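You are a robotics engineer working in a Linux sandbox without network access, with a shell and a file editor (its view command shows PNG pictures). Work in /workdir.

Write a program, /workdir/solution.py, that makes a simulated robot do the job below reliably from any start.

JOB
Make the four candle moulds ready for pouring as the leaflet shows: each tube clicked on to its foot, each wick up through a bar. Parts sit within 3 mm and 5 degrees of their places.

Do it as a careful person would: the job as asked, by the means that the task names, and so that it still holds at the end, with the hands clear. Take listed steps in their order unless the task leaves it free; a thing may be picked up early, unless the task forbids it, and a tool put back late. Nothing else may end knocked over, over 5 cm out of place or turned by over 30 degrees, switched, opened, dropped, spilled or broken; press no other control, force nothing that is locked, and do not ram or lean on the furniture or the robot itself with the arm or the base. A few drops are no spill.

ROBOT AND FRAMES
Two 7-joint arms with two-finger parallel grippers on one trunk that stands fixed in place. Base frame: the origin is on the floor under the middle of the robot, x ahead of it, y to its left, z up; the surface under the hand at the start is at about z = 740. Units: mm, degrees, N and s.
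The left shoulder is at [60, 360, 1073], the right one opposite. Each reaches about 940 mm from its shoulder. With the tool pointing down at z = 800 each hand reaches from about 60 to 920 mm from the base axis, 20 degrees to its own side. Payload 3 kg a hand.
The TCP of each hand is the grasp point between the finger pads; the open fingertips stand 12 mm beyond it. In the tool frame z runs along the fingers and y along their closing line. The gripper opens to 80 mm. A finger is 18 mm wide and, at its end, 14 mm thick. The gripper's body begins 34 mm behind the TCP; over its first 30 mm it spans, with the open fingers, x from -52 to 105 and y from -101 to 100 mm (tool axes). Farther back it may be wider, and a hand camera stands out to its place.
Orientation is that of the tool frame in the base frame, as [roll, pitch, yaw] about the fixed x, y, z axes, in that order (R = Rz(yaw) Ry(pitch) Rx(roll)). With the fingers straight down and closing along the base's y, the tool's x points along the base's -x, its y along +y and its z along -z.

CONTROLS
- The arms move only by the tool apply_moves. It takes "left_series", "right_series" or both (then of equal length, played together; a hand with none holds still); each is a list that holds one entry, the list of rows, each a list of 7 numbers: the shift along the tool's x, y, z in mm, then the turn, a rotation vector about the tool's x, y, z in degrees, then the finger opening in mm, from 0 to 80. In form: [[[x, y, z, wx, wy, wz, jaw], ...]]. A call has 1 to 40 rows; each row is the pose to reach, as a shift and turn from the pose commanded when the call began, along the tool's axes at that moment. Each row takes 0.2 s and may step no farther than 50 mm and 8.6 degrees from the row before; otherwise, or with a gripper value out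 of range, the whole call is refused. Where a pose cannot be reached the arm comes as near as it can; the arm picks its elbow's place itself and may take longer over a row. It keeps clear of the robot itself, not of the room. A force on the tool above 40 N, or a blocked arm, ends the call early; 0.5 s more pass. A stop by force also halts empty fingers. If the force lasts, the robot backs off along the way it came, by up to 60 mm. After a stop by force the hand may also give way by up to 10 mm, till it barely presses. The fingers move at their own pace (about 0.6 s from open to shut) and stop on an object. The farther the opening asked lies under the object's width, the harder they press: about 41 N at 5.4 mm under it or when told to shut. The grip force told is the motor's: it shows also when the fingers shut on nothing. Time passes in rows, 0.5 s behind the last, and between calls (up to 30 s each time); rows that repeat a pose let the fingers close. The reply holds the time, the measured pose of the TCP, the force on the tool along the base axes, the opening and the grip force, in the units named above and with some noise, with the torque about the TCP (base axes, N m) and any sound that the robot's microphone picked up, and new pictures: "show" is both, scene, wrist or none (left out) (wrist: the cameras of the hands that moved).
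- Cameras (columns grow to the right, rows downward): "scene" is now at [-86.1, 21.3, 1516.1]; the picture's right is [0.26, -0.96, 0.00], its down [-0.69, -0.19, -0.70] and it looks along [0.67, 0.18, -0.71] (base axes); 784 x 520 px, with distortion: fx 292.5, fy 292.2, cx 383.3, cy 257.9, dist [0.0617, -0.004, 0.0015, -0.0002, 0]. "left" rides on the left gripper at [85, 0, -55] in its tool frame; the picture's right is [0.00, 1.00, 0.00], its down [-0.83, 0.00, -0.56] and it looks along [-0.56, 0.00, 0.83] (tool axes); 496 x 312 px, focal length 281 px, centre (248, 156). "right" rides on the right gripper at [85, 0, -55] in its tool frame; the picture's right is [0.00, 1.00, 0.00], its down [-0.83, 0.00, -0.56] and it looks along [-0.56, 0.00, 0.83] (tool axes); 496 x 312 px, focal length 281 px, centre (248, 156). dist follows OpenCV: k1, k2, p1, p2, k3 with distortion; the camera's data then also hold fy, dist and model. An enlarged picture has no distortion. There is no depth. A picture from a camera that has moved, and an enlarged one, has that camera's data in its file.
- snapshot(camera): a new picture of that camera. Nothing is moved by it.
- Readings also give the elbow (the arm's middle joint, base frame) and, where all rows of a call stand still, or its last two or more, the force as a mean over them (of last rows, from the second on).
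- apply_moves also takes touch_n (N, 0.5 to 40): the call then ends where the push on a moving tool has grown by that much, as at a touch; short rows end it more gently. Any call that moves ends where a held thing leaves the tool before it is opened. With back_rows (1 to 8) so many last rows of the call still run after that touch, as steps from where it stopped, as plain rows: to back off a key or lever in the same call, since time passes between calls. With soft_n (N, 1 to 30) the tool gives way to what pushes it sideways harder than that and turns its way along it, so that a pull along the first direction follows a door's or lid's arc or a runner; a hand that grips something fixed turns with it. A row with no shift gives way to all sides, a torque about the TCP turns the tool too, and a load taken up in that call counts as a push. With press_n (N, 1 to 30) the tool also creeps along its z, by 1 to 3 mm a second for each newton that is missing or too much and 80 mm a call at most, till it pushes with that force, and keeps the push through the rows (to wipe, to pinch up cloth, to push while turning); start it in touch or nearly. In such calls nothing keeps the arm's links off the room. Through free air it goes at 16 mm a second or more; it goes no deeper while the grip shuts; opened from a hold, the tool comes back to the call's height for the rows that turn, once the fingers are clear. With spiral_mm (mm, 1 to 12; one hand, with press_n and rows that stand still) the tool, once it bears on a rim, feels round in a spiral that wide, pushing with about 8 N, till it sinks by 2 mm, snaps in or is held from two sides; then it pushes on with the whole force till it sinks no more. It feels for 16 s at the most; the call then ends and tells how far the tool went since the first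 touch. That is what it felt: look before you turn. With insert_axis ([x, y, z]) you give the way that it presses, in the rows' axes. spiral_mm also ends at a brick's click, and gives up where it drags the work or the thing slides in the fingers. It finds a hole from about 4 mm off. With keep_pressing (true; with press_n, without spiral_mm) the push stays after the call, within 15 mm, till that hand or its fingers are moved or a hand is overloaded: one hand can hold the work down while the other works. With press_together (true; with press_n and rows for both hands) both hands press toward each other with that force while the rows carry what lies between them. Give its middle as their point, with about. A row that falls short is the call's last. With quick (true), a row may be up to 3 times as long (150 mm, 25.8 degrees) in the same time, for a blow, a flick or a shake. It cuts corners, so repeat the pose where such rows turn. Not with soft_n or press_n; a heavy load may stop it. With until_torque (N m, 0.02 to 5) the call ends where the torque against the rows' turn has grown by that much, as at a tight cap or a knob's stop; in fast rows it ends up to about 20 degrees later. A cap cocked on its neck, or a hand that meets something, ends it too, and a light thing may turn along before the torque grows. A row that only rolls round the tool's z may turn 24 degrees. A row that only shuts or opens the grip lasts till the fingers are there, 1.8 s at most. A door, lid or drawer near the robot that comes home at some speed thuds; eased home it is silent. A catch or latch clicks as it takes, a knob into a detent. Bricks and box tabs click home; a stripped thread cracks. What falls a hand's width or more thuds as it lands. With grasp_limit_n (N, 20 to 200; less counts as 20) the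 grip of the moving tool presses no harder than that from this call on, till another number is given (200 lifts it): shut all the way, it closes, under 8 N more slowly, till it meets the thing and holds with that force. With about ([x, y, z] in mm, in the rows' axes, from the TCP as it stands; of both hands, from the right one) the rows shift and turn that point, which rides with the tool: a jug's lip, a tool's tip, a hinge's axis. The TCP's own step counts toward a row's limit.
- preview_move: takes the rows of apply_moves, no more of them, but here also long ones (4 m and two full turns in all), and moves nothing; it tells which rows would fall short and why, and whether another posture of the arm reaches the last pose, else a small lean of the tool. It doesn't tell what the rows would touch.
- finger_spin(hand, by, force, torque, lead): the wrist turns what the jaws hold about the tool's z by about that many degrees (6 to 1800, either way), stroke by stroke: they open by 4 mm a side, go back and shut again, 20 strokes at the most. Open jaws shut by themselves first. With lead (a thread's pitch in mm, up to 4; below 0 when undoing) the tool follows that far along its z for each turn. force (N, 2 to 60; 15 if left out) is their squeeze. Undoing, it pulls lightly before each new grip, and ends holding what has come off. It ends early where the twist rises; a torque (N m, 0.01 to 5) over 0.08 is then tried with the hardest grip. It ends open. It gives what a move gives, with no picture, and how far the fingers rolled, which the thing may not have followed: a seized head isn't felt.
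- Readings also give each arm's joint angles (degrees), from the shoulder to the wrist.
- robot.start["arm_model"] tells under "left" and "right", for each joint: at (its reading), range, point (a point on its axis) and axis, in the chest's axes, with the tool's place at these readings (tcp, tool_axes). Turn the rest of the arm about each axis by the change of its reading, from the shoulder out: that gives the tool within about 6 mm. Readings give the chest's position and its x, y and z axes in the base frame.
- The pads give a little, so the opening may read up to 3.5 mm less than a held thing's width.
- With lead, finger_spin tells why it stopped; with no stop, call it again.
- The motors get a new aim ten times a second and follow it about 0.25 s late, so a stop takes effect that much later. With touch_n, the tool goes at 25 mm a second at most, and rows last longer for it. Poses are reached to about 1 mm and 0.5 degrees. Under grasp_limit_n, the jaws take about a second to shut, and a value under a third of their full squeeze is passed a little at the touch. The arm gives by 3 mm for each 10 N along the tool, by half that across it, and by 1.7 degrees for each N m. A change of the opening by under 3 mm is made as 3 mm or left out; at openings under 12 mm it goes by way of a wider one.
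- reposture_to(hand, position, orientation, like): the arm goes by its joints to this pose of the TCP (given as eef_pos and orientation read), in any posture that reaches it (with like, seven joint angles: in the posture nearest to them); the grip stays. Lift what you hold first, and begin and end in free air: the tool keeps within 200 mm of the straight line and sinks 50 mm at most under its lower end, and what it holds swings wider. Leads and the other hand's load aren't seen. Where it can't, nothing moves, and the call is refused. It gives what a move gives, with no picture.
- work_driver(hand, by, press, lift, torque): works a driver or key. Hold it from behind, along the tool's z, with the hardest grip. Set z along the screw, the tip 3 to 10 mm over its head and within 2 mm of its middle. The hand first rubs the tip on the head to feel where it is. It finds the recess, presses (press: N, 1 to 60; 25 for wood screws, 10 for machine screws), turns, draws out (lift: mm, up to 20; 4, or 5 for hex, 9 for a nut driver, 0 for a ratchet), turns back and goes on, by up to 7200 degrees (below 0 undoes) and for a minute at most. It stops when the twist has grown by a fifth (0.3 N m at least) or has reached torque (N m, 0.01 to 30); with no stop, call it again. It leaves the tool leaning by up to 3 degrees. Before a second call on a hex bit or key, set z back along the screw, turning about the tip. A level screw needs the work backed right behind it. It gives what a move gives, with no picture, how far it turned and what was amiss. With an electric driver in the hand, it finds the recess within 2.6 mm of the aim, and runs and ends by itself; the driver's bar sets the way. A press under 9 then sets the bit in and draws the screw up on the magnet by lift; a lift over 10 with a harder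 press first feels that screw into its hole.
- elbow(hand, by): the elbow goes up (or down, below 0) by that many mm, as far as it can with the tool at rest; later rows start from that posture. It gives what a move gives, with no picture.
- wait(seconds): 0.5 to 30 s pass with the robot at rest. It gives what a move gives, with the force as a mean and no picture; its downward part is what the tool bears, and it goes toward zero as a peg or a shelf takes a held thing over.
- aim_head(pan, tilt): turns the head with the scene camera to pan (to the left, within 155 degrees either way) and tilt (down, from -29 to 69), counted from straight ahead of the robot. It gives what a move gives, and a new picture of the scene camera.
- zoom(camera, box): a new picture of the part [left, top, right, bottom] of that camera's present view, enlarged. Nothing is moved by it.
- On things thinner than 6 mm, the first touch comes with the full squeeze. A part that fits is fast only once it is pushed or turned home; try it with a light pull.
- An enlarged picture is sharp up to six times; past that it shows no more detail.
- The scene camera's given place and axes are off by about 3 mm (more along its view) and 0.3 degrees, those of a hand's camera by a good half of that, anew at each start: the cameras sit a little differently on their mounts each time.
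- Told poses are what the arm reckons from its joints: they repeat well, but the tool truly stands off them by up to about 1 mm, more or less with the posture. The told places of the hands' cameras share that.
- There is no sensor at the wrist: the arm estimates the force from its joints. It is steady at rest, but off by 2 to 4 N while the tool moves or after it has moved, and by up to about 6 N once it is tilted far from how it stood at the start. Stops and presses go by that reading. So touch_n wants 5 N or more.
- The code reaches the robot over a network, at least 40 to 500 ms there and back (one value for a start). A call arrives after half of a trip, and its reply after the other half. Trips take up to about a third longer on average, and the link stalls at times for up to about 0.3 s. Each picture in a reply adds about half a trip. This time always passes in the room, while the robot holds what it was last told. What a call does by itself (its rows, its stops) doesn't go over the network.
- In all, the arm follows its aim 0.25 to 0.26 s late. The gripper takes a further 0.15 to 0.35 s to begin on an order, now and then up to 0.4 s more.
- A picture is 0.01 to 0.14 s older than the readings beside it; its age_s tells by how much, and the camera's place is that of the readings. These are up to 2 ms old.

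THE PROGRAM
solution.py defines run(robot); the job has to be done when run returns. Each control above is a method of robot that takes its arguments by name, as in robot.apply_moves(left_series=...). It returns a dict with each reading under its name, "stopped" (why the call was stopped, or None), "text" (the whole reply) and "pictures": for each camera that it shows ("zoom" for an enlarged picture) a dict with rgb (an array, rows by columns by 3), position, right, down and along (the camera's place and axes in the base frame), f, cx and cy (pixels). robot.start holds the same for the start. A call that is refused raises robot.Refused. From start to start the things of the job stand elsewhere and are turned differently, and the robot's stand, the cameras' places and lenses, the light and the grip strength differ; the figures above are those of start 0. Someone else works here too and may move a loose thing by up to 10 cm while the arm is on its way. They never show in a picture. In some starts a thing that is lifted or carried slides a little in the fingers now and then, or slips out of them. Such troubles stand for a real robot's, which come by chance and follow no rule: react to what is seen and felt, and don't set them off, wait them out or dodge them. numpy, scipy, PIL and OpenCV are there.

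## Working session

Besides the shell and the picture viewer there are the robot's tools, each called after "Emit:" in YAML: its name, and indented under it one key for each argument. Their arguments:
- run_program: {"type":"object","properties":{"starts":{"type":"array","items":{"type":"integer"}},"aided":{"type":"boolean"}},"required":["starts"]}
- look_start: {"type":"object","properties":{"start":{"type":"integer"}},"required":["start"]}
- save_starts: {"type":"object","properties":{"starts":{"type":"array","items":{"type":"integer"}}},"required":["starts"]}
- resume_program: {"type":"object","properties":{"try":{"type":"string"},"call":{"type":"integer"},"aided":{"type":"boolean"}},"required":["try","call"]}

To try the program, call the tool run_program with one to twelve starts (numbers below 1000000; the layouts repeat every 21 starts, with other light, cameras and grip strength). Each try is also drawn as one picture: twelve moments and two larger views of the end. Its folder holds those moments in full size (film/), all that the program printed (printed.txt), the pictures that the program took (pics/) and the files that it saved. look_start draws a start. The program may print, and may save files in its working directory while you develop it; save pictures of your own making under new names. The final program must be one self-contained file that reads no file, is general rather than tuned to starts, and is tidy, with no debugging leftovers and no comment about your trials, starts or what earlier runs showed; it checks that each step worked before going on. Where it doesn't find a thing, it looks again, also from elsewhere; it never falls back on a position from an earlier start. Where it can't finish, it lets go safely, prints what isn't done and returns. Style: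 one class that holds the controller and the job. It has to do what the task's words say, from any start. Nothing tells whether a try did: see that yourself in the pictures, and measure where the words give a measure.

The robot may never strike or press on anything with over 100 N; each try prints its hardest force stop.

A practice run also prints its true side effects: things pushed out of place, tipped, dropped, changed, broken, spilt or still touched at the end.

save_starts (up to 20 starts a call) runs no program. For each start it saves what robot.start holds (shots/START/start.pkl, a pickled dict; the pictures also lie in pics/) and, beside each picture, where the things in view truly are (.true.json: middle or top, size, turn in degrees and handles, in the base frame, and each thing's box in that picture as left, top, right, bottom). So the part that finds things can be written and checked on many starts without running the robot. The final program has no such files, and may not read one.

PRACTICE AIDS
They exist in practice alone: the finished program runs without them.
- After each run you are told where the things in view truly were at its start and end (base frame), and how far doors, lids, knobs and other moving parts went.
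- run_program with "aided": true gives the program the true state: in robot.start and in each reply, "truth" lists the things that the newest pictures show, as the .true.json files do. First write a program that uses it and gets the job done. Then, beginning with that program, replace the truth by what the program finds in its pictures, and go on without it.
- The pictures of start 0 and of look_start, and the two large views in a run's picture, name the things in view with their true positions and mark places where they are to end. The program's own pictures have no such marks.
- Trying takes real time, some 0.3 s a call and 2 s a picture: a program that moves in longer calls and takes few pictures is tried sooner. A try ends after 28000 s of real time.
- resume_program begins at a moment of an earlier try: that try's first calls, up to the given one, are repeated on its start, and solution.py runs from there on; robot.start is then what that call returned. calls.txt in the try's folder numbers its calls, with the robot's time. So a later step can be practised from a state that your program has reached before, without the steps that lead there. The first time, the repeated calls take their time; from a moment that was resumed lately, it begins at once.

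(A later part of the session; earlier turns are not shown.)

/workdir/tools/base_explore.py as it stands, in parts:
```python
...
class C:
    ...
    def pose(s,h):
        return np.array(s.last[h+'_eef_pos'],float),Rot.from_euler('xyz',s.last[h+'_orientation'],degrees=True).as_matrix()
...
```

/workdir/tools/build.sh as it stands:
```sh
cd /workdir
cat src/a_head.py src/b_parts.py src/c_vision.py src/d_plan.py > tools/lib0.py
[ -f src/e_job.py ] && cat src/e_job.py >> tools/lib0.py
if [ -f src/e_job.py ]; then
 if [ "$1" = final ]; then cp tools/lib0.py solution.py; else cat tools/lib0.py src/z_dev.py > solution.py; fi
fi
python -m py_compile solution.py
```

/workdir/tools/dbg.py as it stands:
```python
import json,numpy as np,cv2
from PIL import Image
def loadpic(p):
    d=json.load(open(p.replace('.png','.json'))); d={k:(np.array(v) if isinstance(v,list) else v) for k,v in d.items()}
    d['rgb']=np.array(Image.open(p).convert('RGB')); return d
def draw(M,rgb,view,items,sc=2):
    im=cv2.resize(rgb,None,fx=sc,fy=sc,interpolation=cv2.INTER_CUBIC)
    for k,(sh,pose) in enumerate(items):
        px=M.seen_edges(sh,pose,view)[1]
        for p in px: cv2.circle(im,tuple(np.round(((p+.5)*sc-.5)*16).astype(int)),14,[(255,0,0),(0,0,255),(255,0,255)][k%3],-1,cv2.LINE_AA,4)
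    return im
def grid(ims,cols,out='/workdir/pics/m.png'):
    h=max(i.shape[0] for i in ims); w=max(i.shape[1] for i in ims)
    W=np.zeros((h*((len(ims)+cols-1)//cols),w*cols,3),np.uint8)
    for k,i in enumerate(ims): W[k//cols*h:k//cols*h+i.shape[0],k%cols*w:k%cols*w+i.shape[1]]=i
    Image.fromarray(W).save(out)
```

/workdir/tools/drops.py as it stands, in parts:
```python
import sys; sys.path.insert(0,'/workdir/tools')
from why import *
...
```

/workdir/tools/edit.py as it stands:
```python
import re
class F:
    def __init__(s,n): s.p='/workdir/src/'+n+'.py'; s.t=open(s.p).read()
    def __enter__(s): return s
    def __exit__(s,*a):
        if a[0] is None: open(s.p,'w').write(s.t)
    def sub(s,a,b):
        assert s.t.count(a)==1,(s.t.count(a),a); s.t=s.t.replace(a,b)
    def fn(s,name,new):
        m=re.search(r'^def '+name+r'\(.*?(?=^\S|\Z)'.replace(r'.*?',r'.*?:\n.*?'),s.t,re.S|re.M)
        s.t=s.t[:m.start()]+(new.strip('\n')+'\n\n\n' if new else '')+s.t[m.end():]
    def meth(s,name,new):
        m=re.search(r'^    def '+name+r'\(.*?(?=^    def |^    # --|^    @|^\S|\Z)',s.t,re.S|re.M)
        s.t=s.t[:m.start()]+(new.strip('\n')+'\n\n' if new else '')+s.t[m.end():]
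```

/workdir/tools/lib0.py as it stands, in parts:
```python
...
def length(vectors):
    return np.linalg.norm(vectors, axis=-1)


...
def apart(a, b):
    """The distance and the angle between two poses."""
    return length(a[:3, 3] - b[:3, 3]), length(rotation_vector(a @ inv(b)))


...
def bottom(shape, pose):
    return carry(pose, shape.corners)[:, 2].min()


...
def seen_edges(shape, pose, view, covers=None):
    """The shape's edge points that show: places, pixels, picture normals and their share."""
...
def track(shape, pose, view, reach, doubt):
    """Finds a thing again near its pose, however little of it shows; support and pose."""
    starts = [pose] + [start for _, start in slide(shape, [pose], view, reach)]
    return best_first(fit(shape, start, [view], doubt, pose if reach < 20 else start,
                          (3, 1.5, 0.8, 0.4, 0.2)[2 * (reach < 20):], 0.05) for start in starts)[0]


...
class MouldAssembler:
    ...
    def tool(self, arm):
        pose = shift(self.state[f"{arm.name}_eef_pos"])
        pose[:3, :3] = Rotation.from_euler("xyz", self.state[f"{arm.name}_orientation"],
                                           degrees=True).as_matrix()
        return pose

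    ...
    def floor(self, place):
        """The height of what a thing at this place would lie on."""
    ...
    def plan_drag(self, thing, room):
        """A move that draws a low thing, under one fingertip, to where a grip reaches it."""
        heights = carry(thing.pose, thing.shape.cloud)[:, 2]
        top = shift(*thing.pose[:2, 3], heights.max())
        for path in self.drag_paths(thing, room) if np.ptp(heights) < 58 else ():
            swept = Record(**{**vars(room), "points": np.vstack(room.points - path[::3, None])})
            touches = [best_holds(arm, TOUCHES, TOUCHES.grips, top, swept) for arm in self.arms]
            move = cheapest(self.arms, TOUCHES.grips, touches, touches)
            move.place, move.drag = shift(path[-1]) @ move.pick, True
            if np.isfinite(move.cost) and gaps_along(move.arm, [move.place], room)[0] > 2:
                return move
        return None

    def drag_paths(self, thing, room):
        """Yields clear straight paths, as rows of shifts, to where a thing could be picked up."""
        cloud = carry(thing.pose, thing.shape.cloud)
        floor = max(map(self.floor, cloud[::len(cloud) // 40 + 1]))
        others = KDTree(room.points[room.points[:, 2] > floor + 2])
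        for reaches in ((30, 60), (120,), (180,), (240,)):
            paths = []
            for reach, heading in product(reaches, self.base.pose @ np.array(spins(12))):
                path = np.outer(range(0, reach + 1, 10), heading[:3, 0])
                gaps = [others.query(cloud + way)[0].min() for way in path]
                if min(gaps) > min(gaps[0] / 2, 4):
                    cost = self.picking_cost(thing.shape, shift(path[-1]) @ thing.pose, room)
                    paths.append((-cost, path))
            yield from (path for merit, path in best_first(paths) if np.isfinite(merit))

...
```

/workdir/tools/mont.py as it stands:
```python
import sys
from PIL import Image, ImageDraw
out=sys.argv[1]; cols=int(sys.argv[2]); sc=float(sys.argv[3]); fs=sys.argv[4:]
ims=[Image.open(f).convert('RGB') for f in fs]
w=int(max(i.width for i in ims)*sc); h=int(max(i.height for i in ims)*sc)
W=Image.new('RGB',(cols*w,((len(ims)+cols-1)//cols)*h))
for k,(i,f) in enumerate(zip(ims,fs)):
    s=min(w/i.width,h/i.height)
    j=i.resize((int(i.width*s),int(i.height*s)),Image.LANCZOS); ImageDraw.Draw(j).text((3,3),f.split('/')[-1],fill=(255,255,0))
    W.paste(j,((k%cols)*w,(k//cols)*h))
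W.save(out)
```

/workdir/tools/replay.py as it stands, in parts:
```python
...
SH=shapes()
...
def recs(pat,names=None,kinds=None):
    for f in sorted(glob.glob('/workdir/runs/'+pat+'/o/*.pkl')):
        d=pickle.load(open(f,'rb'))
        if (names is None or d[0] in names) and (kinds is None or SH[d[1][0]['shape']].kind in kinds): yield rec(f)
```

```bash
cd /workdir; tools/sm 24 38 40 41 | grep -v REFUSED | cut -c1-150 | uniq -f2 -c
```

```text
      1 #### 24
      1 !!! DROP foot [720.2 89.3 898.1] c109
      1 !!! c80 foot of the hexagon mould: it slipped out of the fingers
      1 !!! DROP wick [708.3 293.9 967.7] c261
      1 !!! c250 wick of the square mould: it slipped out of the fingers
      1  c311 l 62 {'press_n': 7 'insert_axis': [0.005235963831419579 -0.13052440299930426 0.9914312708929606]} at [528.3 407.3 767.4] d[-0.2 0 -2.9] r[0.2 -0
      1 !!! c301 wick of the slim mould: it is not where it was seen
      1  c407 l 22 {'press_n': 7 'insert_axis': [-0.003490651415223732 0.12879481191071343 0.9916651207830098]} at [537.8 334.7 769.2] d[0.1 -0.3 -1.2] r[-0.1
      3 !!! c398 wick of the slim mould: something is in the way of the fingers
      3 !!! c475 wick of the slim mould: no grip reaches it
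      1 !!! c523 wick of the slim mould: something is in the way of the fingers
      1 !!! DROP tube [748.8 -78.3 939.9] c559
      1 !!! c546 tube of the wide mould: it slipped out of the fingers
      2 !!! c574 tube of the wide mould: no grip reaches it
      1  c671 r 21 {'press_n': 7 'insert_axis': [-0.7021530529951625 0.12975644065526531 0.7001031040340056]} at [747.1 -59.8 819.8] d[-0.2 -1.4 5.4] r[0 0.1 
      1  c682 r 21 {'press_n': 7 'insert_axis': [-0.5664062369248326 0.13176227384483283 0.8135248477851732]} at [747.4 -68.6 816.8] d[-0.6 -0.1 1.8] r[0 0.6 
      1  c693 r 22 {'press_n': 7 'insert_axis': [0.41628079226040116 -0.1328239644878992 0.8994821268111836]} at [719.8 -66.6 823.3] d[-0.4 -0.2 8.8] r[0.3 -0
      1  c703 r 22 {'press_n': 7 'insert_axis': [0.42103581336749096 -0.13250373664710485 0.8973135481182314]} at [746.8 -88.4 807.2] d[-0.4 -1.2 -7.5] r[-0.1
      1  inspect 1.0 mm 0.1 deg
      1 !!! DROP bar [719.1 174.1 930.7] c884
      1 !!! c870 bar of the square mould: it slipped out of the fingers
      1 Not done: wick of the slim mould tube of the slim mould bar of the slim mould
      1 END t1684 calls 916 cpu 391
      1 #### 38
      1 !!! DROP foot [719.1 240.9 896.6] c75
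      1 !!! c63 foot of the hexagon mould: it slipped out of the fingers
      1 !!! DROP wick [706.7 475.2 964.4] c241
      1 !!! c230 wick of the slim mould: it slipped out of the fingers
      1 !!! c264 wick of the slim mould: it does not go home
      1 !!! DROP tube [727.3 133.9 938.3] c381
      1 !!! c364 tube of the wide mould: it slipped out of the fingers
      3 !!! c398 tube of the wide mould: it does not go home
      7 !!! c676 wick of the wide mould: it is nowhere to be seen
      1 !!! DROP bar [580.3 260.2 942.4] c1611
      1 !!! c1599 bar of the square mould: it slipped out of the fingers
      1 Not done: wick of the wide mould tube of the wide mould bar of the wide mould
      1 END t2314 calls 1733 cpu 362
      1 #### 40
      1 !!! DROP foot [719.9 139.5 896] c84
      1 !!! c63 foot of the hexagon mould: it slipped out of the fingers
      1 !!! DROP wick [706.5 373.9 965.2] c252
      1 !!! c241 wick of the slim mould: it slipped out of the fingers
      1  inspect 1.0 mm 0.1 deg
      1 !!! DROP tube [730.2 101.4 955.7] c344
      1 !!! c331 tube of the hexagon mould: it slipped out of the fingers
      7 !!! c362 tube of the hexagon mould: no grip reaches it
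      1 !!! c460 tube of the square mould: it does not go home
      7 !!! c543 wick of the hexagon mould: it is not where it was seen
      6 !!! c1004 tube of the square mould: it does not go home
      1 !!! DROP bar [688.2 186.1 913.8] c1582
      1 !!! c1570 bar of the square mould: it slipped out of the fingers
      1  inspect 1.2 mm 0.2 deg
      1 Not done: wick of the hexagon mould tube of the hexagon mould bar of the hexagon mould
      1 END t2839 calls 1732 cpu 322
      1 #### 41
      1 !!! DROP foot [786.1 342.6 896.4] c48
      1 !!! c35 foot of the wide mould: it slipped out of the fingers
      1  inspect 1.2 mm 0.1 deg
      1 !!! DROP wick [660.2 312.5 965.1] c231
      1 !!! c219 wick of the square mould: it slipped out of the fingers
      1 !!! DROP tube [700.3 201.4 960.7] c335
      1 !!! c323 tube of the hexagon mould: it slipped out of the fingers
      1  inspect 1.0 mm 0.2 deg
      1 !!! DROP bar [708.4 151.3 928.5] c477
      1 !!! c463 bar of the hexagon mould: it slipped out of the fingers
      1 !!! c609 bar of the slim mould: it is nowhere to be seen
      1 !!! c694 bar of the slim mould: it is not where it was seen
      6 !!! c713 bar of the slim mould: the left arm has no clear way
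      1 Not done: bar of the slim mould
      1 END t1467 calls 787 cpu 172
```

```bash
cd /workdir && L=runs/022_start24/log.txt; awk '/DROP wick/{f=1} f{print} /c475 wick/{exit}' $L | grep -v "track group"| grep -v "stock c[0-9]* #[0-9]* $" | awk '/== wick of the square/{s=1} /== wick of the slim/{s=0} !s' | cut -c1-165 | head -90
```

```text
!!! DROP wick [708.3 293.9 967.7] c261
!!! c250 wick of the square mould: it slipped out of the fingers
    at c263 None []
    identify wick 0.31 [685.8 157.2 834.4] tilt13.0 yaw-89.9 d[-32.9 -15.8   0.9] r[ -3.7 -12.5   0.4]  TRUE err[-33.2  65.2   1.4] yaw-103 tilt0 #077
  stock c272 #078 wick[707 363 754]t89s56(E4)
== wick of the slim mould t464 call 301 cpu58
  plan left cost0.1 RELAY w80 pick [707 408 782   0  -3   6] place [707 468 782   0  -3   0] 1.5s
    identify wick 0.54 [707.6 361.7 749.9] tilt90.6 yaw179.8 d[ 0.5 -1.1 -3.9] r[ -1.2 -11.1  -0.4]  TRUE err[-0.4 -0.3 -0.1] yaw179 tilt90 #089
  plan left cost0.1 RELAY w80 pick [708 407 779   0  -4   6] place [528 407 779   0  -7  13] 1.6s
    settle wick 0.53 [707.7 361.8 750.1] tilt90.3 yaw179.9 d[0.  0.1 0.2] r[0.2 0.  0.1]  TRUE err[-0.3 -0.2  0.1] yaw179 tilt90 #090
    fit wick 0.59 [707.8 361.9 750.1] tilt90.3 yaw179.8 d[ 0.1  0.1 -0. ] r[ 0.  -0.  -0.1]  TRUE err[-0.2 -0.1  0.1] yaw179 tilt90 #091
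    c309 l 15 {'touch_n': 7} at [708.7 407.2 770.3] d[0.9 0.5 5. ] r[-0.7 -0.3  0.1] F [-2.9, 0.0, 3.1] gap 79.6  stopped in row 15 (left hand): the force on the too
    c311 l 62 {'press_n': 7, 'insert_axis': [0.005235963831419579, -0.13052440299930426, 0.9914312708929606]} at [528.3 407.3 767.4] d[-0.2 -0.  -2.9] r[ 0.2 -0.1  0
    c312 l 5  at [527.6 408.1 804.8] d[-0.7  0.8 -2.6] r[0.5 0.2 0. ] F [-2.1, 1.6, -1.0] gap 79.6   
  plan left cost4.0 direct w3 pick [528 349 758  40  13  36] place [ 723  261  820  -50    8 -135] 0.2s
    identify wick 0.50 [521.3 381.1 758.2] tilt107.9 yaw179.8 d[-6.1 19.1  8. ] r[-17.6   0.6  -3.3]  TRUE err[-67.7  31.1   8.2] yaw-147 tilt90 #092
  plan left cost5.8 direct w3 pick [521 371 770  58  11  28] place [ 723  261  820  -50    8 -135] 0.6s
    settle wick 0.36 [521.  381.4 758.7] tilt108.5 yaw179.8 d[-0.2  0.2  0.5] r[-0.6  0.  -0.1]  TRUE err[-68.   31.4   8.7] yaw-147 tilt90 #093
    fit wick 0.31 [520.8 381.8 758.7] tilt108.5 yaw179.5 d[-0.2  0.4 -0. ] r[-0.  -0.1 -0.3]  TRUE err[-68.2  31.8   8.7] yaw-147 tilt90 #094
    identify wick 0.55 [524.5 400.3 776.6] tilt120.1 yaw-177.9 d[ 3.3 19.1 18.5] r[-12.2  -0.    0.1]  TRUE err[-64.5  50.3  26.6] yaw-147 tilt90 #095
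  plan left cost5.6 direct w3 pick [524 393 790  70  11  26] place [ 723  261  820  -50    8 -135] 0.6s
    identify wick 0.56 [527.3 432.5 780.7] tilt136.4 yaw-173.9 d[ 2.7 32.2  4.1] r[-16.2   1.3   1.4]  TRUE err[-61.7  82.5  30.7] yaw-147 tilt90 #096
  plan left cost8.7 direct w3 pick [528 429 796  76  10  26] place [ 722  262  820  -60   11 -134] 0.6s
    settle wick 0.45 [527.5 432.9 781.2] tilt137.1 yaw-173.6 d[0.2 0.5 0.5] r[-0.7  0.2  0.2]  TRUE err[-61.5  82.9  31.2] yaw-147 tilt90 #097
    fit wick 0.38 [527.6 432.9 781.2] tilt137.1 yaw-173.5 d[ 0.1  0.  -0. ] r[0.  0.1 0.1]  TRUE err[-61.4  82.9  31.2] yaw-147 tilt90 #098
    identify wick 0.50 [530.3 453.7 790.8] tilt139.7 yaw-173.4 d[ 3.  21.3 10.1] r[-3.3  0.2  0.1]  TRUE err[-58.7 103.7  40.8] yaw-147 tilt90 #099
  plan left cost9.0 direct w3 pick [531 452 807  80  10  27] place [ 722  262  820  -60   11 -134] 0.6s
    identify wick 0.47 [528.7 441.1 787.4] tilt148.0 yaw-172.3 d[ -1.6 -12.6  -3.4] r[-8.3  0.4  0.1]  TRUE err[-60.3  91.1  37.4] yaw-147 tilt90 #100
  plan left cost12.1 RELAY w3 pick [529 441 804  78  10  26] place [507  40 756  24   3  22] 1.5s
    settle wick 0.34 [529.  445.3 789.5] tilt152.6 yaw-171.7 d[0.4 4.2 2.1] r[-4.6  0.5  0.2]  TRUE err[-60.   95.3  39.5] yaw-147 tilt90 #101
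    fit wick 0.28 [528.8 445.5 789.5] tilt152.6 yaw-171.8 d[-0.3  0.1 -0. ] r[-0.  -0.2 -0.1]  TRUE err[-60.2  95.5  39.5] yaw-147 tilt90 #102
    identify wick 0.52 [529.6 450.  783.8] tilt141.3 yaw-172.7 d[ 0.9  8.9 -3.6] r[6.7 0.1 0.3]  TRUE err[-59.4 100.   33.8] yaw-147 tilt90 #103
  plan left cost9.2 direct w3 pick [530 448 800  81  10  27] place [ 722  262  820  -60   11 -134] 0.6s
    identify wick 0.38 [529.6 451.4 787.7] tilt148.7 yaw-172.1 d[-0.   1.4  4. ] r[-7.4  0.1 -0.2]  TRUE err[-59.4 101.4  37.7] yaw-147 tilt90 #104
!!! c301 wick of the slim mould: it is not where it was seen
    at c336 None []
  stock c392 #113 bar[ 561 -106  748]t6(E7)
  stock c398 #114 wick[589 347 746]t93s52(E5)
== wick of the slim mould t604 call 398 cpu88
  plan left cost0.1 RELAY w80 pick [589 302 779   0   6  -8] place [537 332 779   0   7 -15] 1.6s
    identify wick 0.58 [588.8 349.6 749.7] tilt90.7 yaw-148.0 d[-0.1  2.7  2.4] r[ 1.6  2.1 -0.8]  TRUE err[-0.2 -0.4 -0.3] yaw-147 tilt90 #115
  plan left cost0.1 RELAY w80 pick [589 305 779   0   6  -9] place [537 335 779   0   7 -15] 1.7s
    settle wick 0.61 [588.8 349.7 750.1] tilt90.3 yaw-147.8 d[-0.   0.1  0.4] r[0.3 0.2 0.2]  TRUE err[-0.2 -0.3  0.1] yaw-147 tilt90 #116
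    fit wick 0.69 [588.9 349.8 750.1] tilt90.3 yaw-147.8 d[ 0.1  0.1 -0. ] r[ 0. -0. -0.]  TRUE err[-0.1 -0.2  0.1] yaw-147 tilt90 #117
    c406 l 15 {'touch_n': 7} at [589.9 304.9 770.4] d[0.7 0.1 5.4] r[ 0.3 -0.   0.2] F [-3.5, 1.0, 2.4] gap 80.0  stopped in row 14 (left hand): the force on the too
    c407 l 22 {'press_n': 7, 'insert_axis': [-0.003490651415223732, 0.12879481191071343, 0.9916651207830098]} at [537.8 334.7 769.2] d[ 0.1 -0.3 -1.2] r[-0.1  0.1 -0
    c408 l 5  at [536.9 335.5 807. ] d[-0.9  0.8 -2.2] r[-0.4  0.1  0.2] F [-0.7, -0.3, -1.3] gap 80.0   
  plan left cost4.4 direct w3 pick [544 369 758  40  28  29] place [ 723  261  820  -50    8 -135] 0.3s
    identify wick 0.57 [541.1 372.1 749.4] tilt91.1 yaw-172.0 d[ 4.2 -7.5 -0.7] r[ -0.8  -0.3 -24.2]  TRUE err[ 1.1  0.1 -0.6] yaw-172 tilt90 #118
  plan left cost4.1 direct w3 pick [543 359 758  41  17  33] place [ 723  261  820  -50    8 -135] 0.3s
    settle wick 0.53 [540.8 372.1 749.8] tilt90.7 yaw-172.0 d[-0.2  0.   0.4] r[0.4 0.1 0. ]  TRUE err[ 0.8  0.1 -0.2] yaw-172 tilt90 #119
    fit wick 0.51 [540.7 372.  749.8] tilt90.7 yaw-171.9 d[-0.2 -0.  -0. ] r[-0.   0.   0.1]  TRUE err[ 0.7  0.  -0.2] yaw-172 tilt90 #120
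    c417 l 13 {'touch_n': 12} at [543.  362.5 763.2] d[0.4 3.3 5. ] r[ 0.2 -0.4  0.3] F [-0.4, 1.3, -0.2] gap 15.2  stopped in row 12 (left hand): the force on the t
!!! c398 wick of the slim mould: something is in the way of the fingers
    at c418 None []
== wick of the slim mould t654 call 431 cpu94
  plan left cost5.4 direct w3 pick [ 542  359  765  -32   15 -137] place [722 262 819  70  12  45] 0.6s
    identify wick 0.45 [539.3 379.9 747.5] tilt96.0 yaw-173.4 d[-0.4  8.8 -5.6] r[ 4.8 10.5 -1.5]  TRUE err[-1.7  7.9 -2.5] yaw-172 tilt90 #123
  plan left cost4.9 direct w3 pick [ 541  367  758  -26   19 -139] place [722 262 819  70  12  45] 0.6s
    settle wick 0.51 [540.1 374.9 748. ] tilt92.5 yaw-172.9 d[ 0.8 -5.   0.6] r[ 3.4  0.4 -0.3]  TRUE err[-0.9  2.9 -2. ] yaw-172 tilt90 #124
    fit wick 0.51 [540.1 375.  748. ] tilt92.5 yaw-173.0 d[ 0.  0. -0.] r[ 0.  -0.  -0.1]  TRUE err[-0.9  3.  -2. ] yaw-172 tilt90 #125
  plan left cost4.8 direct w3 pick [ 542  361  757  -23   19 -133] place [722 262 819  70  12  45] 0.6s
    settle wick 0.47 [540.3 374.2 748.5] tilt92.0 yaw-172.9 d[ 0.3 -0.8  0.5] r[ 0.5  0.1 -0. ]  TRUE err[-0.7  2.2 -1.5] yaw-172 tilt90 #126
    fit wick 0.55 [540.5 373.5 748.5] tilt92.0 yaw-172.9 d[ 0.2 -0.6  0. ] r[-0.  0.  0.]  TRUE err[-0.5  1.5 -1.5] yaw-172 tilt90 #127
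    c440 l 12 {'touch_n': 12} at [541.2 362.9 763.5] d[-0.8  2.9  5.7] r[ 0.1  0.1 -0.2] F [-2.1, 2.5, 2.9] gap 15.2  stopped in row 11 (left hand): the force on the
!!! c431 wick of the slim mould: something is in the way of the fingers
    at c441 None []
== wick of the slim mould t685 call 454 cpu97
  plan left cost9.0 direct w3 pick [543 357 760  38  19  27] place [ 723  261  820  -50    8 -135] 0.6s
    identify wick 0.50 [541.4 371.4 749.4] tilt91.1 yaw-172.5 d[-0.4  0.9 -2.8] r[-3.  -0.4  0.8]  TRUE err[ 0.4 -0.6 -0.6] yaw-172 tilt90 #130
  plan left cost9.1 direct w3 pick [543 359 758  41  19  25] place [ 723  261  820  -50    8 -135] 0.6s
    settle wick 0.50 [541.2 371.5 749.5] tilt91.0 yaw-172.4 d[-0.2  0.2  0.1] r[0.1 0.  0. ]  TRUE err[ 0.2 -0.5 -0.5] yaw-172 tilt90 #131
    fit wick 0.52 [541.  371.6 749.5] tilt91.0 yaw-172.3 d[-0.1  0.1 -0. ] r[-0.   0.   0.1]  TRUE err[ 0.  -0.4 -0.5] yaw-172 tilt90 #132
    c461 l 12 {'touch_n': 12} at [541.4 362.8 764.7] d[-0.8  4.1  6.7] r[ 0.4 -0.2 -0. ] F [-0.8, 1.6, 1.8] gap 15.2  stopped in row 10 (left hand): the force on the
!!! c454 wick of the slim mould: something is in the way of the fingers
    at c462 None []
== wick of the slim mould t710 call 475 cpu100
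  plan left cost9.3 direct w3 pick [ 544  357  760  -28   17 -138] place [722 262 820  60  11  46] 0.6s
    identify wick 0.52 [540.2 373.8 747.2] tilt93.4 yaw-173.0 d[-2.4  3.5 -5. ] r[-6.7 11.   0.6]  TRUE err[-0.8  1.8 -2.8] yaw-172 tilt90 #135
  plan NONE [540.2 373.8 747.2] tilt93.4 yaw-173.0
  plan NONE [540.2 373.8 747.2] tilt93.4 yaw-173.0
  plan NONE [540.2 373.8 747.2] tilt93.4 yaw-173.0
!!! c475 wick of the slim mould: no grip reaches it
```

```bash
cd /workdir && python tools/mont.py /tmp/m.png 2 0.8 runs/022_start24/o/078.jpg runs/022_start24/o/114.jpg runs/022_start24/o/120.jpg runs/022_start24/o/092.jpg; head -12 runs/022_start24/log.txt | cut -c1-400
```

```text
  stock c15 #001 base[716 136 752]t0s78(E6); leaflet[930 137 871]t60s88
    REFUSED reposture_to it found no way there; nothing moved
    track base 0.87 [714.1 131.3 752.3] tilt0.1 yaw-90.1 d[-2.  -4.7  0.7] r[ 0.  -0.   0.1]  TRUE err[-0.9  1.3  0.3] yaw-90 tilt0 #002
  stock c22 #003 leaflet[928 132 872]t60s87; board[ 710 -188  744]t0s59; board[726 453 743]t0s57; tube[ 756 -229  779]t0s71; tube[ 709 -112  784]t1s65; tube[ 792 -131  789]t1s70; tube[805 -18 788]t0s66; foot[913 601 754]t2s70; foot[737 367 762]t1s60; foot[575 435 754]t11s51(E7); foot[695 468 762]t3s63; wick[644 470 803]t1s69(E6); wick[653 414 803]t1s65(E5); wick[635 525 803]t1s65(E6); wick[662 359
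    track group 0.87 [714.1 131.3 752.3] tilt0.0 yaw-90.1 d[-0. -0. -0.] r[ 0. -0.  0.]  TRUE err[-0.9  1.3  0.3] yaw-90 tilt0 #004
  stock c22 #005 
  stock c30 #006 bar[ 847 -256  753]t1s83
  stock c38 #007 board[645 438 752]t0s78; foot[571 430 759]t15; wick[638 466 795]t0(E11); wick[646 408 795]t0(E12); wick[629 523 795]t0(E11); wick[655 350 795]t0(E13)
== foot of the wide mould t56 call 38 cpu19
  plan left cost10.6 RELAY w56 pick [ 905  600  761   38   12 -186] place [524  33 760  40  -2 -15] 2.5s
    identify foot 0.78 [913.3 600.7 753.8] tilt0.0 yaw-31.5 d[ 0.5 -0.8 -1.1] r[  1.2  -1.9 -27. ]  TRUE err[0.3 0.7 0.8] yaw102 tilt0 #008
  plan left cost10.2 RELAY w56 pick [ 911  600  764   40    3 -184] place [522  40 764  40   2  12] 2.4s
```

View /tmp/m.png

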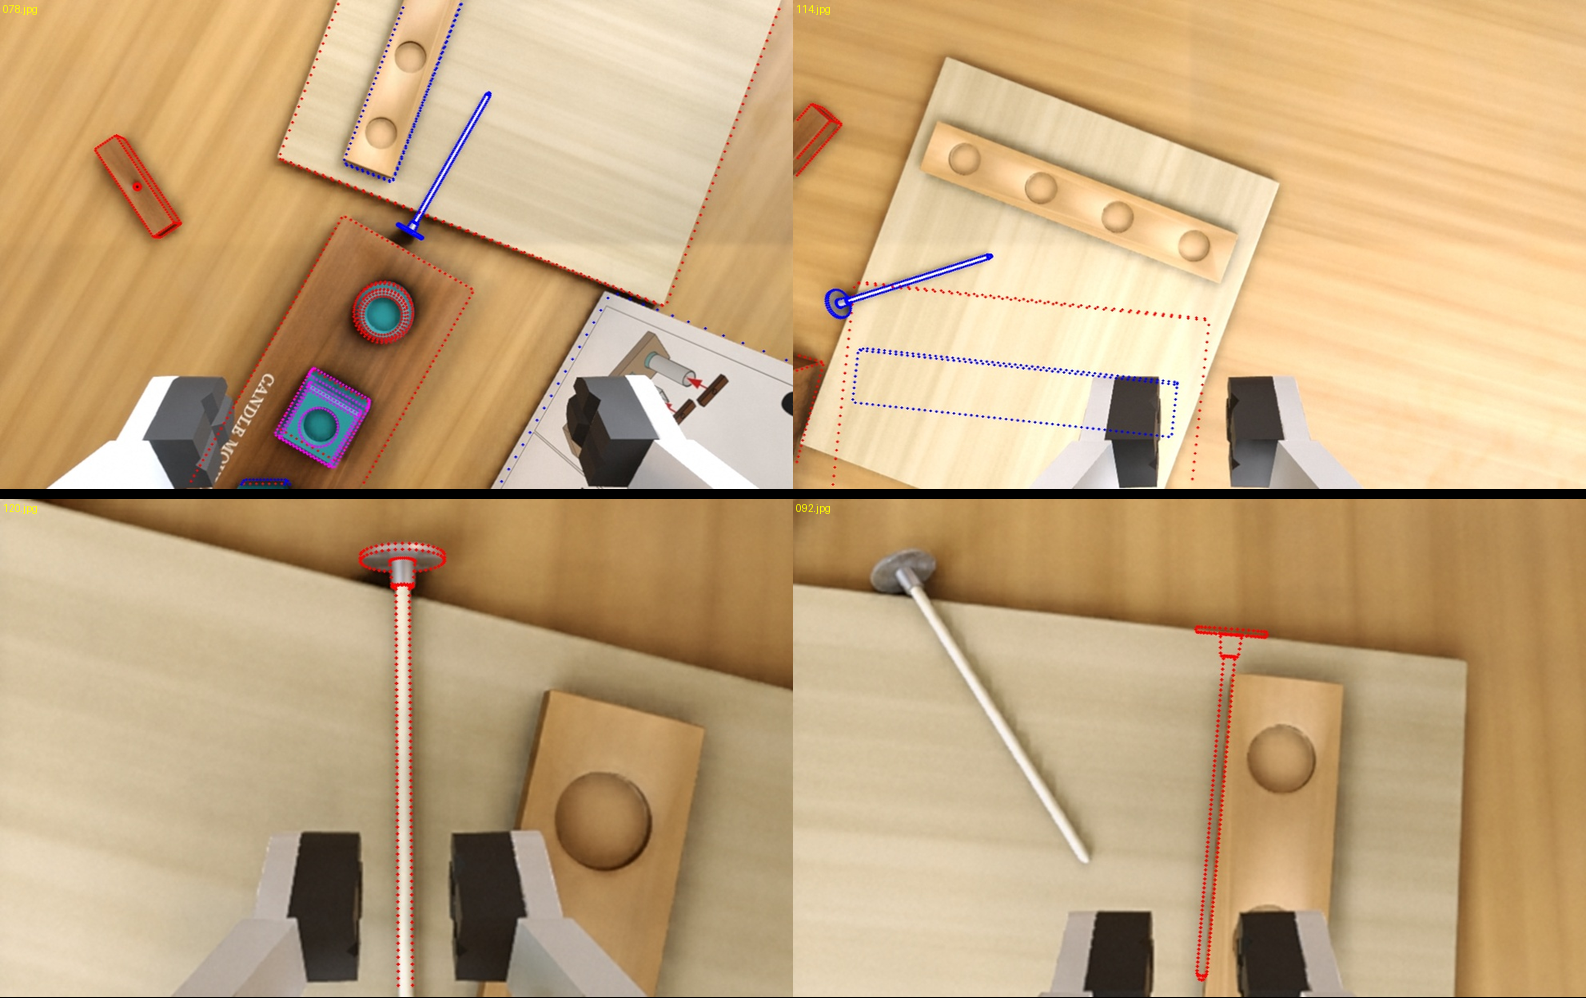

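```bash
cd /workdir && grep -B3 "press_n" runs/01[6-9]*/log.txt | grep -E "fit foot|press_n" | cut -c1-200 | sed 's/{.*}//'; L=runs/022_start41/log.txt; awk '/DROP bar/{f=1} f{print} /c713 bar/{exit}' $L | grep -v "track group"| grep -v "stock c[0-9]* #[0-9]* $" | awk '/== bar of the hex/{s=1} /== bar of the slim/{s=0} !s' | cut -c1-165 | head -30
```

```text
runs/016_start0/log.txt:    c92 l 22  at [857.8 295.5 790.9] d[2.1 0.6 3. ] r[ 0.5 -1.  -0.1] F [2.4, 1.3, 7
runs/016_start15/log.txt:    c32 l 22  at [796.4 635.8 791.5] d[-0.7 -0.  -0.2] r[ 0.3 -0.3 -0. ] F [4.3, 
runs/016_start16/log.txt:    c84 l 12  at [873.2 426.4 783.3] d[ 0.6  0.4 -0.9] r[ 0.4 -0.8 -0.1] F [2.7, 
runs/016_start5/log.txt:    c411 r 22  at [633.7 -65.7 768. ] d[ 1.6  0.7 -0.5] r[ 0.  -0.6 -0. ] F [3.4, -1.6, 6.6] gap 7
!!! DROP bar [708.4 151.3 928.5] c477
!!! c463 bar of the hexagon mould: it slipped out of the fingers
    at c479 None []
    identify bar 0.24 [690.6 220.1 860.7] tilt24.9 yaw39.2 d[-10.2  19.2  10.6] r[24.6  4.   4. ]  TRUE err[-75.4 -31.9  19.7] yaw37 tilt0 #138
  stock c510 #142 bar[ 840 -234  757]t8(E5); bar[ 618 -283  747]t8(E8)
  stock c532 #145 bar[ 623 -285  748]t8(E5)
    identify bar 0.31 [677.6 209.2 851.3] tilt6.1 yaw47.6 d[-23.3   8.4   1.2] r[ 4.8  3.8 10.1]  TRUE err[-88.4 -42.8  10.3] yaw37 tilt0 #148
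    identify bar 0.37 [602.4 164.4 866.9] tilt54.1 yaw43.0 d[-33.4  13.4   6.8] r[39.7 36.8  3.8]  TRUE err[-104.6   12.4   97.9] yaw-162 tilt0 #149
    identify bar 0.26 [579.1 100.4 878.7] tilt9.9 yaw6.7 d[ 6.8 -1.9  4.6] r[  5.8   8.2 -31.1]  TRUE err[-127.9  -51.6  109.7] yaw-162 tilt0 #150
== bar of the slim mould t1156 call 609 cpu93
!!! c609 bar of the slim mould: it is nowhere to be seen
    at c660 None []
  stock c694 #184 bar[868 241 748]t97s53(E138)
== bar of the slim mould t1282 call 694 cpu108
  plan NONE [868.1 240.7 748.8] tilt97.1 yaw-90.3
    identify bar 0.00 [868.1 240.7 748.8] tilt97.1 yaw-90.3 d[0. 0. 0.] r[-0. -0. -0.]  TRUE err[102.1 -11.3 -92.2] yaw37 tilt0 #185
!!! c694 bar of the slim mould: it is not where it was seen
    at c702 None []
  stock c713 #188 bar[708 151 772]t22s53
== bar of the slim mould t1312 call 713 cpu115
  plan left cost12.6 RELAY w80 pick [ 745  175  802  -26   33 -197] place [ 722  120  802  -26   29 -195] 7.8s
!!! c713 bar of the slim mould: the left arm has no clear way
```

```bash
cd /workdir && cat > /tmp/e7.py <<'E'
import sys; sys.path.insert(0,'/workdir/tools')
from edit import F
with F('e_job') as f:
    f.sub("""        for path in self.drag_paths(thing, room) if np.ptp(heights) < 58 else ():
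""","""        if np.ptp(heights) > 58 or thing.shape.kind == "wick":
            return None
        for path in self.drag_paths(thing, room):
""")
    f.sub("""        for reaches in ((30, 60), (120,), (180,), (240,)):
""","""        on_table = self.floor(thing.pose[:3, 3]) == self.table  # a board might slide along
        for reaches in ((30, 60), (120,), (180,), (240,)) if on_table else ((30,),):
""")
E
python /tmp/e7.py; bash tools/build.sh; L=runs/022_start38/log.txt; awk '/DROP tube/{f=1} f{print} /c676 wick/{exit}' $L | grep -v "track group"| grep -v "stock c[0-9]* #[0-9]* $" | grep -v -E "in_hand|settle|fit |plan|  c[0-9]" | cut -c1-165 | head -30; grep "stock c6[67]" $L; tools/mk 0 7 15 16
```

```text
!!! DROP tube [727.3 133.9 938.3] c381
!!! c364 tube of the wide mould: it slipped out of the fingers
    at c383 None []
    identify tube 0.31 [679.3 149.8 808.4] tilt10.5 yaw-89.0 d[-40.6  -7.4   4.4] r[-8.4  6.2  0.5]  TRUE err[-35.7 143.8  24.4] yaw-78 tilt0 #111
  stock c392 #112 tube[742  81 787]t22s70; tube[775  34 789]t0
== tube of the wide mould t574 call 398 cpu66
    identify tube 0.72 [742.3  81.1 786.6] tilt22.9 yaw-34.1 d[ 0.7  0.2 -0.8] r[ 0.4 -0.2  0.1]  TRUE err[-32.7  47.1  -2.4] yaw173 tilt0 #114
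    height 11.8
    height 11.7
    height 11.8
!!! c398 tube of the wide mould: it does not go home
    at c449 None []
    height -2.3
== tube of the wide mould t685 call 472 cpu76
    identify tube 0.89 [440.1 -79.5 770.5] tilt0.0 yaw-120.0 d[-0.2  1.1 -0.7] r[-0.   0.1  0. ]  TRUE err[-220.9  171.5   12.5] yaw13 tilt90 #132
    height 11.3
    height 11.5
    height 11.1
!!! c472 tube of the wide mould: it does not go home
    at c527 None []
    height -2.3
== tube of the wide mould t792 call 548 cpu83
    identify tube 0.80 [440.1 -79.7 770.5] tilt0.0 yaw-141.0 d[ 0.3  0.1 -0.7] r[-0.3 -0.1  9. ]  TRUE err[-220.9  171.3   12.5] yaw13 tilt90 #150
    height 11.5
    height 11.5
    height 11.6
!!! c548 tube of the wide mould: it does not go home
    at c601 None []
    height -2.8
  stock c622 #167 wick LOST
  stock c667 #173 
  stock c673 #174 
0 Fsq:L46/46(8)w80,DRAG[-60.   0.],l21/30 Twi:r40/40(3) The:r38/38(4)w56 Tsq:r40/40(5) Tsl:R30/30(5),l0/0 Bsq:R12/10(9)w74,l10/10 Bsl:R20/20(4),l10/10 52s
7 Fwi:L27/40(7),l10/10 Fsq:L26/26w80,DRAG[-60.  -0.],l10/10 The:r38/38(6)w56 Tsq:r40/40(6) Tsl:R45/45(16),l40/50 Bsl:R20/20(4),l10/10 68s
15 Fwi:L46/46(9)w80,DRAG[-52. -30.],l20/20 Fsq:l20/20(4) Twi:r40/40(4) The:l38/38(7)w56 Tsq:R30/30(8),l20/20(3) Tsl:R20/20(4),l0/0 Bwi:l10/10(4) Bsq:R10/20(4),l10/10 59s
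16 Fsq:L46/46(11)w80,DRAG[-60.   0.],l20/20 Twi:r40/40(3) The:R0/0(7),r38/38(4)w56 Tsq:l30/30(3) Bsl:R20/20(4),l10/10 54s
```

```bash
cd /workdir && L=runs/022_start38/log.txt; grep -n "identify wick" $L | sed -n 7,10p | cut -c1-170; grep "stock c62\|stock c61" $L; L=runs/022_start40/log.txt; awk '/c460 tube/{f=1} f{print} /c543 wick/{exit}' $L | grep -v "track group"| grep -v "stock c[0-9]* #[0-9]* $" | cut -c1-165 | head -22;  python tools/mont.py /tmp/m.png 2 0.8 runs/022_start38/o/112.jpg runs/022_start38/o/167.jpg
```

```text
336:    identify wick 0.22 [714.  124.  833.7] tilt12.5 yaw-91.0 d[ -5.7 -33.1   0.9] r[ -7.4 -10.1  -0.1]  TRUE err[ 20.  -87.   56.7] yaw-171 tilt102 #175
357:    identify wick 0.20 [713.9 123.9 833.7] tilt12.7 yaw-91.0 d[ -5.8 -33.3   0.9] r[ -7.4 -10.3  -0.2]  TRUE err[ 19.9 -87.1  56.7] yaw-171 tilt102 #192
377:    identify wick 0.21 [726.  124.4 838.1] tilt19.0 yaw-90.5 d[  6.4 -32.7   5.3] r[-18.4  -4.9   0.4]  TRUE err[ 32.  -86.6  61.1] yaw-171 tilt102 #209
397:    identify wick 0.23 [716.2 144.3 838.5] tilt15.3 yaw-90.2 d[ -3.5 -12.8   5.7] r[15.3  0.5  0.1]  TRUE err[ 22.2 -66.7  61.5] yaw-171 tilt102 #226
  stock c616 #166 
  stock c622 #167 wick LOST
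!!! c460 tube of the square mould: it does not go home
    at c514 None []
    in_hand tube 0.81 [440.2   1.2 808. ] tilt0.4 yaw-134.9 d[ 0.1 -0.1 -0. ] r[0.  0.1 0.1]  TRUE err[-0.8  0.2 -1. ] yaw-135 tilt0 #145
    c520 l 13 {'touch_n': 7} at [441.6  -0.5 823.4] d[ 0.7 -0.7  5.6] r[-0.2  0.   0. ] F [0.8, 0.0, -1.4] gap 41.8 part z780.4 stopped in row 11 (left hand): the fo
    height -2.3
    c521 l 2  at [441.6  -0.5 823.4] d[0. 0. 0.] r[ 0. -0. -0.] F [0.8, -0.1, -1.4] gap 48.8   
  stock c529 #146 wick LOST
  stock c543 #148 wick[866 129 794]t2s49(E167)
== wick of the hexagon mould t889 call 543 cpu106
  plan left cost0.9 direct w3 pick [865 128 829 -19  -2  17] place [719 140 867 -20  -5  29] 0.5s
    identify wick 0.39 [871.9 129.9 794.1] tilt18.4 yaw-4.2 d[6.1 0.6 0. ] r[-3.3 17.5  1. ]  TRUE err[151.9  72.9 -38.9] yaw-113 tilt0 #149
!!! c543 wick of the hexagon mould: it is not where it was seen
```

View /tmp/m.png

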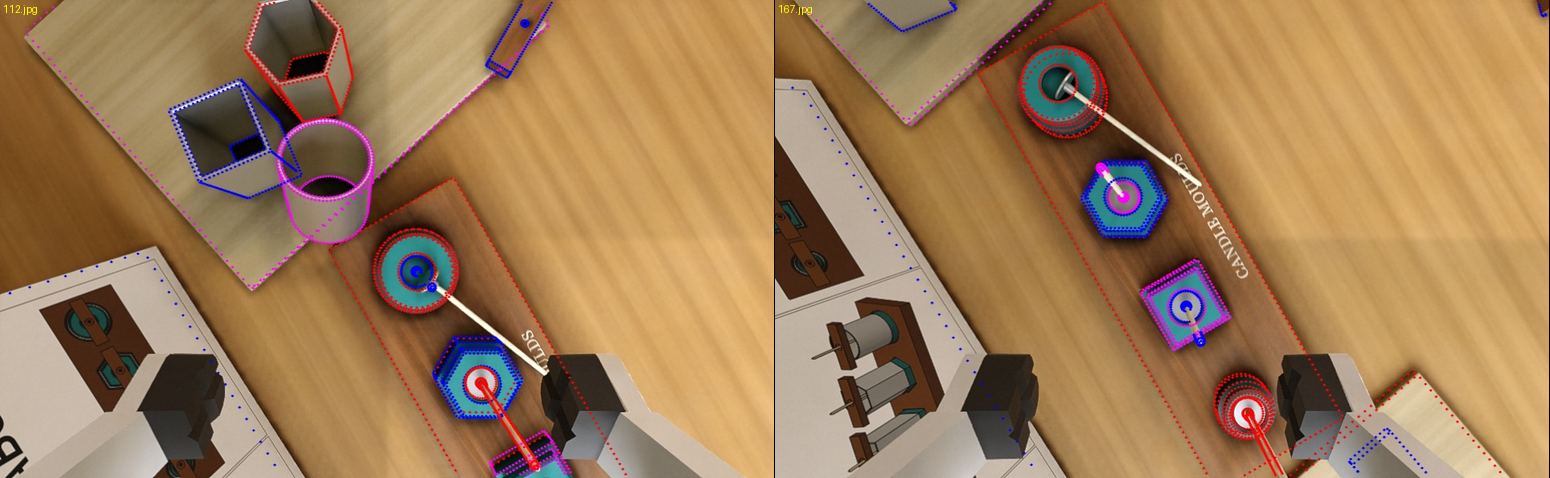

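```bash
cd /workdir && ls runs/022_start38/pics | sed -n 1,4p; ls runs/022_start38/pics | wc -l; sed -n 615,624p runs/022_start38/calls.txt; cat tools/replay.py | head -30; cat runs/022_start38/pics/$(ls runs/022_start38/pics | grep zoom.json | tail -1)
```

```text
000_left.json
000_left.png
000_right.json
000_right.png
1526
615 887.0 s zoom
616 887.2 s zoom
617 890.8 s reposture_to
618 892.1 s apply_moves
619 892.2 s zoom
620 892.4 s zoom
621 892.6 s zoom
622 892.8 s zoom
623 897.7 s reposture_to
624 899.7 s apply_moves
import os; os.environ['OMP_NUM_THREADS']='1'
import sys; sys.path.insert(0,'/workdir/tools')
import pickle,glob,time
import lib0 as M
from lib0 import *
from dbg import draw,grid
np.set_printoptions(precision=2,suppress=True,linewidth=200)
def shapes(): return [BASE,LEAFLET,BOARD,BOARD]+sorted((s.shape for s in M.make_seats()),key=lambda s:s.kind!='tube')+[RACK,FINGER]
SH=shapes()
def unpack(a):
    if isinstance(a,list): return [unpack(x) for x in a]
    if isinstance(a,dict) and 'members' in a: return Record(kind='group',sides=4,members=[(SH[i],p) for i,p in a['members']])
    if isinstance(a,dict) and 'shape' in a: return SH[a['shape']]
    if isinstance(a,dict) and 'view' in a:
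        c=a['camera']; rgb=cv2.imdecode(a['rgb'],1)
        v=M.make_view(dict(rgb=rgb,position=c[:3,3],right=c[:3,0],down=c[:3,1],along=c[:3,2],f=a['f'],cx=a['centre'][0],cy=a['centre'][1]),fingers=[(SH[i],p) for i,p in a['covers']]); v.rgb=rgb
        return v
    return a
def rec(f):
    d=pickle.load(open(f,'rb')); a=unpack(d[1])
    v=[x for x in a[2:] if isinstance(x,(Record,list))][0]
    return Record(name=d[0],args=a,k=d[2],res=d[3],truth=d[4] if len(d)>4 else [],shape=a[0],sid=d[1][0]['shape'],views=v if isinstance(v,list) else [v],file=f,id=f.split('/')[-3][:3]+f.split('start')[1].replace('/o/','#').replace('.pkl','').join('s '))
def recs(pat,names=None,kinds=None):
    for f in sorted(glob.glob('/workdir/runs/'+pat+'/o/*.pkl')):
        d=pickle.load(open(f,'rb'))
        if (names is None or d[0] in names) and (kinds is None or SH[d[1][0]['shape']].kind in kinds): yield rec(f)
{"position": [820.1, 679.8, 1060.6], "right": [0.9674, -0.2534, -0.0028], "down": [-0.2534, -0.9674, -0.0061], "along": [-0.0012, 0.0067, -1.0], "f": 547.1, "cx": 12.4, "cy": 19.5, "age_s": 0.093}
```

```bash
cd /workdir && ls runs/022_start38/pics | grep png | sed -n 100,104p; cat > /tmp/t.py <<'E'
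import sys; sys.path.insert(0,'/workdir/tools')
from replay import *
# how does the seated wick score in the first line-up view of each tube?
W=[s for s in SH if s.kind=='wick'][0]
out=[]
for r in recs('02[12]*',['in_hand'],['tube']):
    v=r.views[0]; tool=r.args[2]; P=tool@r.res[1]
    ws=[(k,p) for k,(s,p) in enumerate(v.covers) if s.kind=='wick' and length(p[:2,3]-P[:2,3])<15]
    if not ws: continue
    k,p=ws[0]; v.covers=v.covers[:k]+v.covers[k+1:]+[(r.shape,P)]
    if bottom(r.shape,P)<p[2,3]+55: continue
    sc,q=track(W,p,v,3,(2,2,.5,1,1,1))
    out.append('%s %.2f/%.2f/%.1f'%(r.id,sc,seen_edges(W,p,v)[3],apart(p,q)[0]))
print('\n'.join(' | '.join(out[i:i+5]) for i in range(0,len(out),5)))
E
python /tmp/t.py
```

```text
1103_zoom.png
1104_zoom.png
1105_zoom.png
1106_zoom.png
1109_zoom.png
021s24#211  0.57/0.18/1.3 | 021s24#218  0.57/0.15/0.4 | 021s24#225  0.58/0.13/1.1 | 021s38#264  0.52/0.34/1.1 | 021s38#294  0.46/0.22/1.0
021s38#301  0.00/0.00/0.0 | 021s40#162  0.45/0.34/2.2 | 021s40#176  0.40/0.12/0.6 | 021s40#188  0.00/0.00/0.0 | 021s41#103  0.34/0.34/0.6
021s41#259  0.97/0.33/0.7 | 021s41#266  0.32/0.34/1.1 | 022s24#191  0.50/0.13/0.6 | 022s24#198  0.49/0.20/0.9 | 022s24#205  0.49/0.36/0.5
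022s38#117  0.16/0.33/3.0 | 022s38#121  0.28/0.34/1.1 | 022s38#125  0.21/0.34/0.1 | 022s38#135  0.24/0.33/1.7 | 022s38#139  0.19/0.33/1.9
022s38#143  0.18/0.33/1.6 | 022s38#153  0.16/0.33/2.4 | 022s38#157  0.21/0.33/1.8 | 022s38#161  0.24/0.34/4.4 | 022s38#298  0.48/0.34/1.4
022s38#305  0.70/0.37/0.9 | 022s38#312  0.00/0.00/0.0 | 022s40#099  0.39/0.34/0.8 | 022s40#133  0.99/0.34/0.3 | 022s40#137  0.98/0.34/1.3
022s40#141  0.97/0.34/1.4 | 022s40#227  0.25/0.15/1.8 | 022s40#231  0.53/0.16/0.4 | 022s40#235  0.24/0.16/0.8 | 022s40#246  0.00/0.00/0.0
022s40#252  0.00/0.00/0.0 | 022s40#256  0.00/0.00/0.0 | 022s40#266  0.53/0.13/0.6 | 022s40#270  0.41/0.13/0.7 | 022s40#274  0.56/0.13/0.2
022s40#284  0.64/0.12/1.0 | 022s40#288  0.40/0.12/1.1 | 022s40#292  0.71/0.12/1.5 | 022s40#302  0.58/0.13/1.1 | 022s40#306  0.54/0.12/1.5
022s40#310  0.54/0.12/1.6 | 022s40#320  0.85/0.14/1.3 | 022s40#324  0.83/0.14/0.9 | 022s40#328  0.81/0.14/0.9 | 022s40#338  0.51/0.36/3.1
022s40#342  0.57/0.36/2.3 | 022s40#353  0.76/0.50/1.9 | 022s41#094  0.46/0.37/1.5 | 022s41#105  0.54/0.16/1.2 | 022s41#112  0.95/0.33/0.5
022s41#121  0.00/0.00/0.0
```

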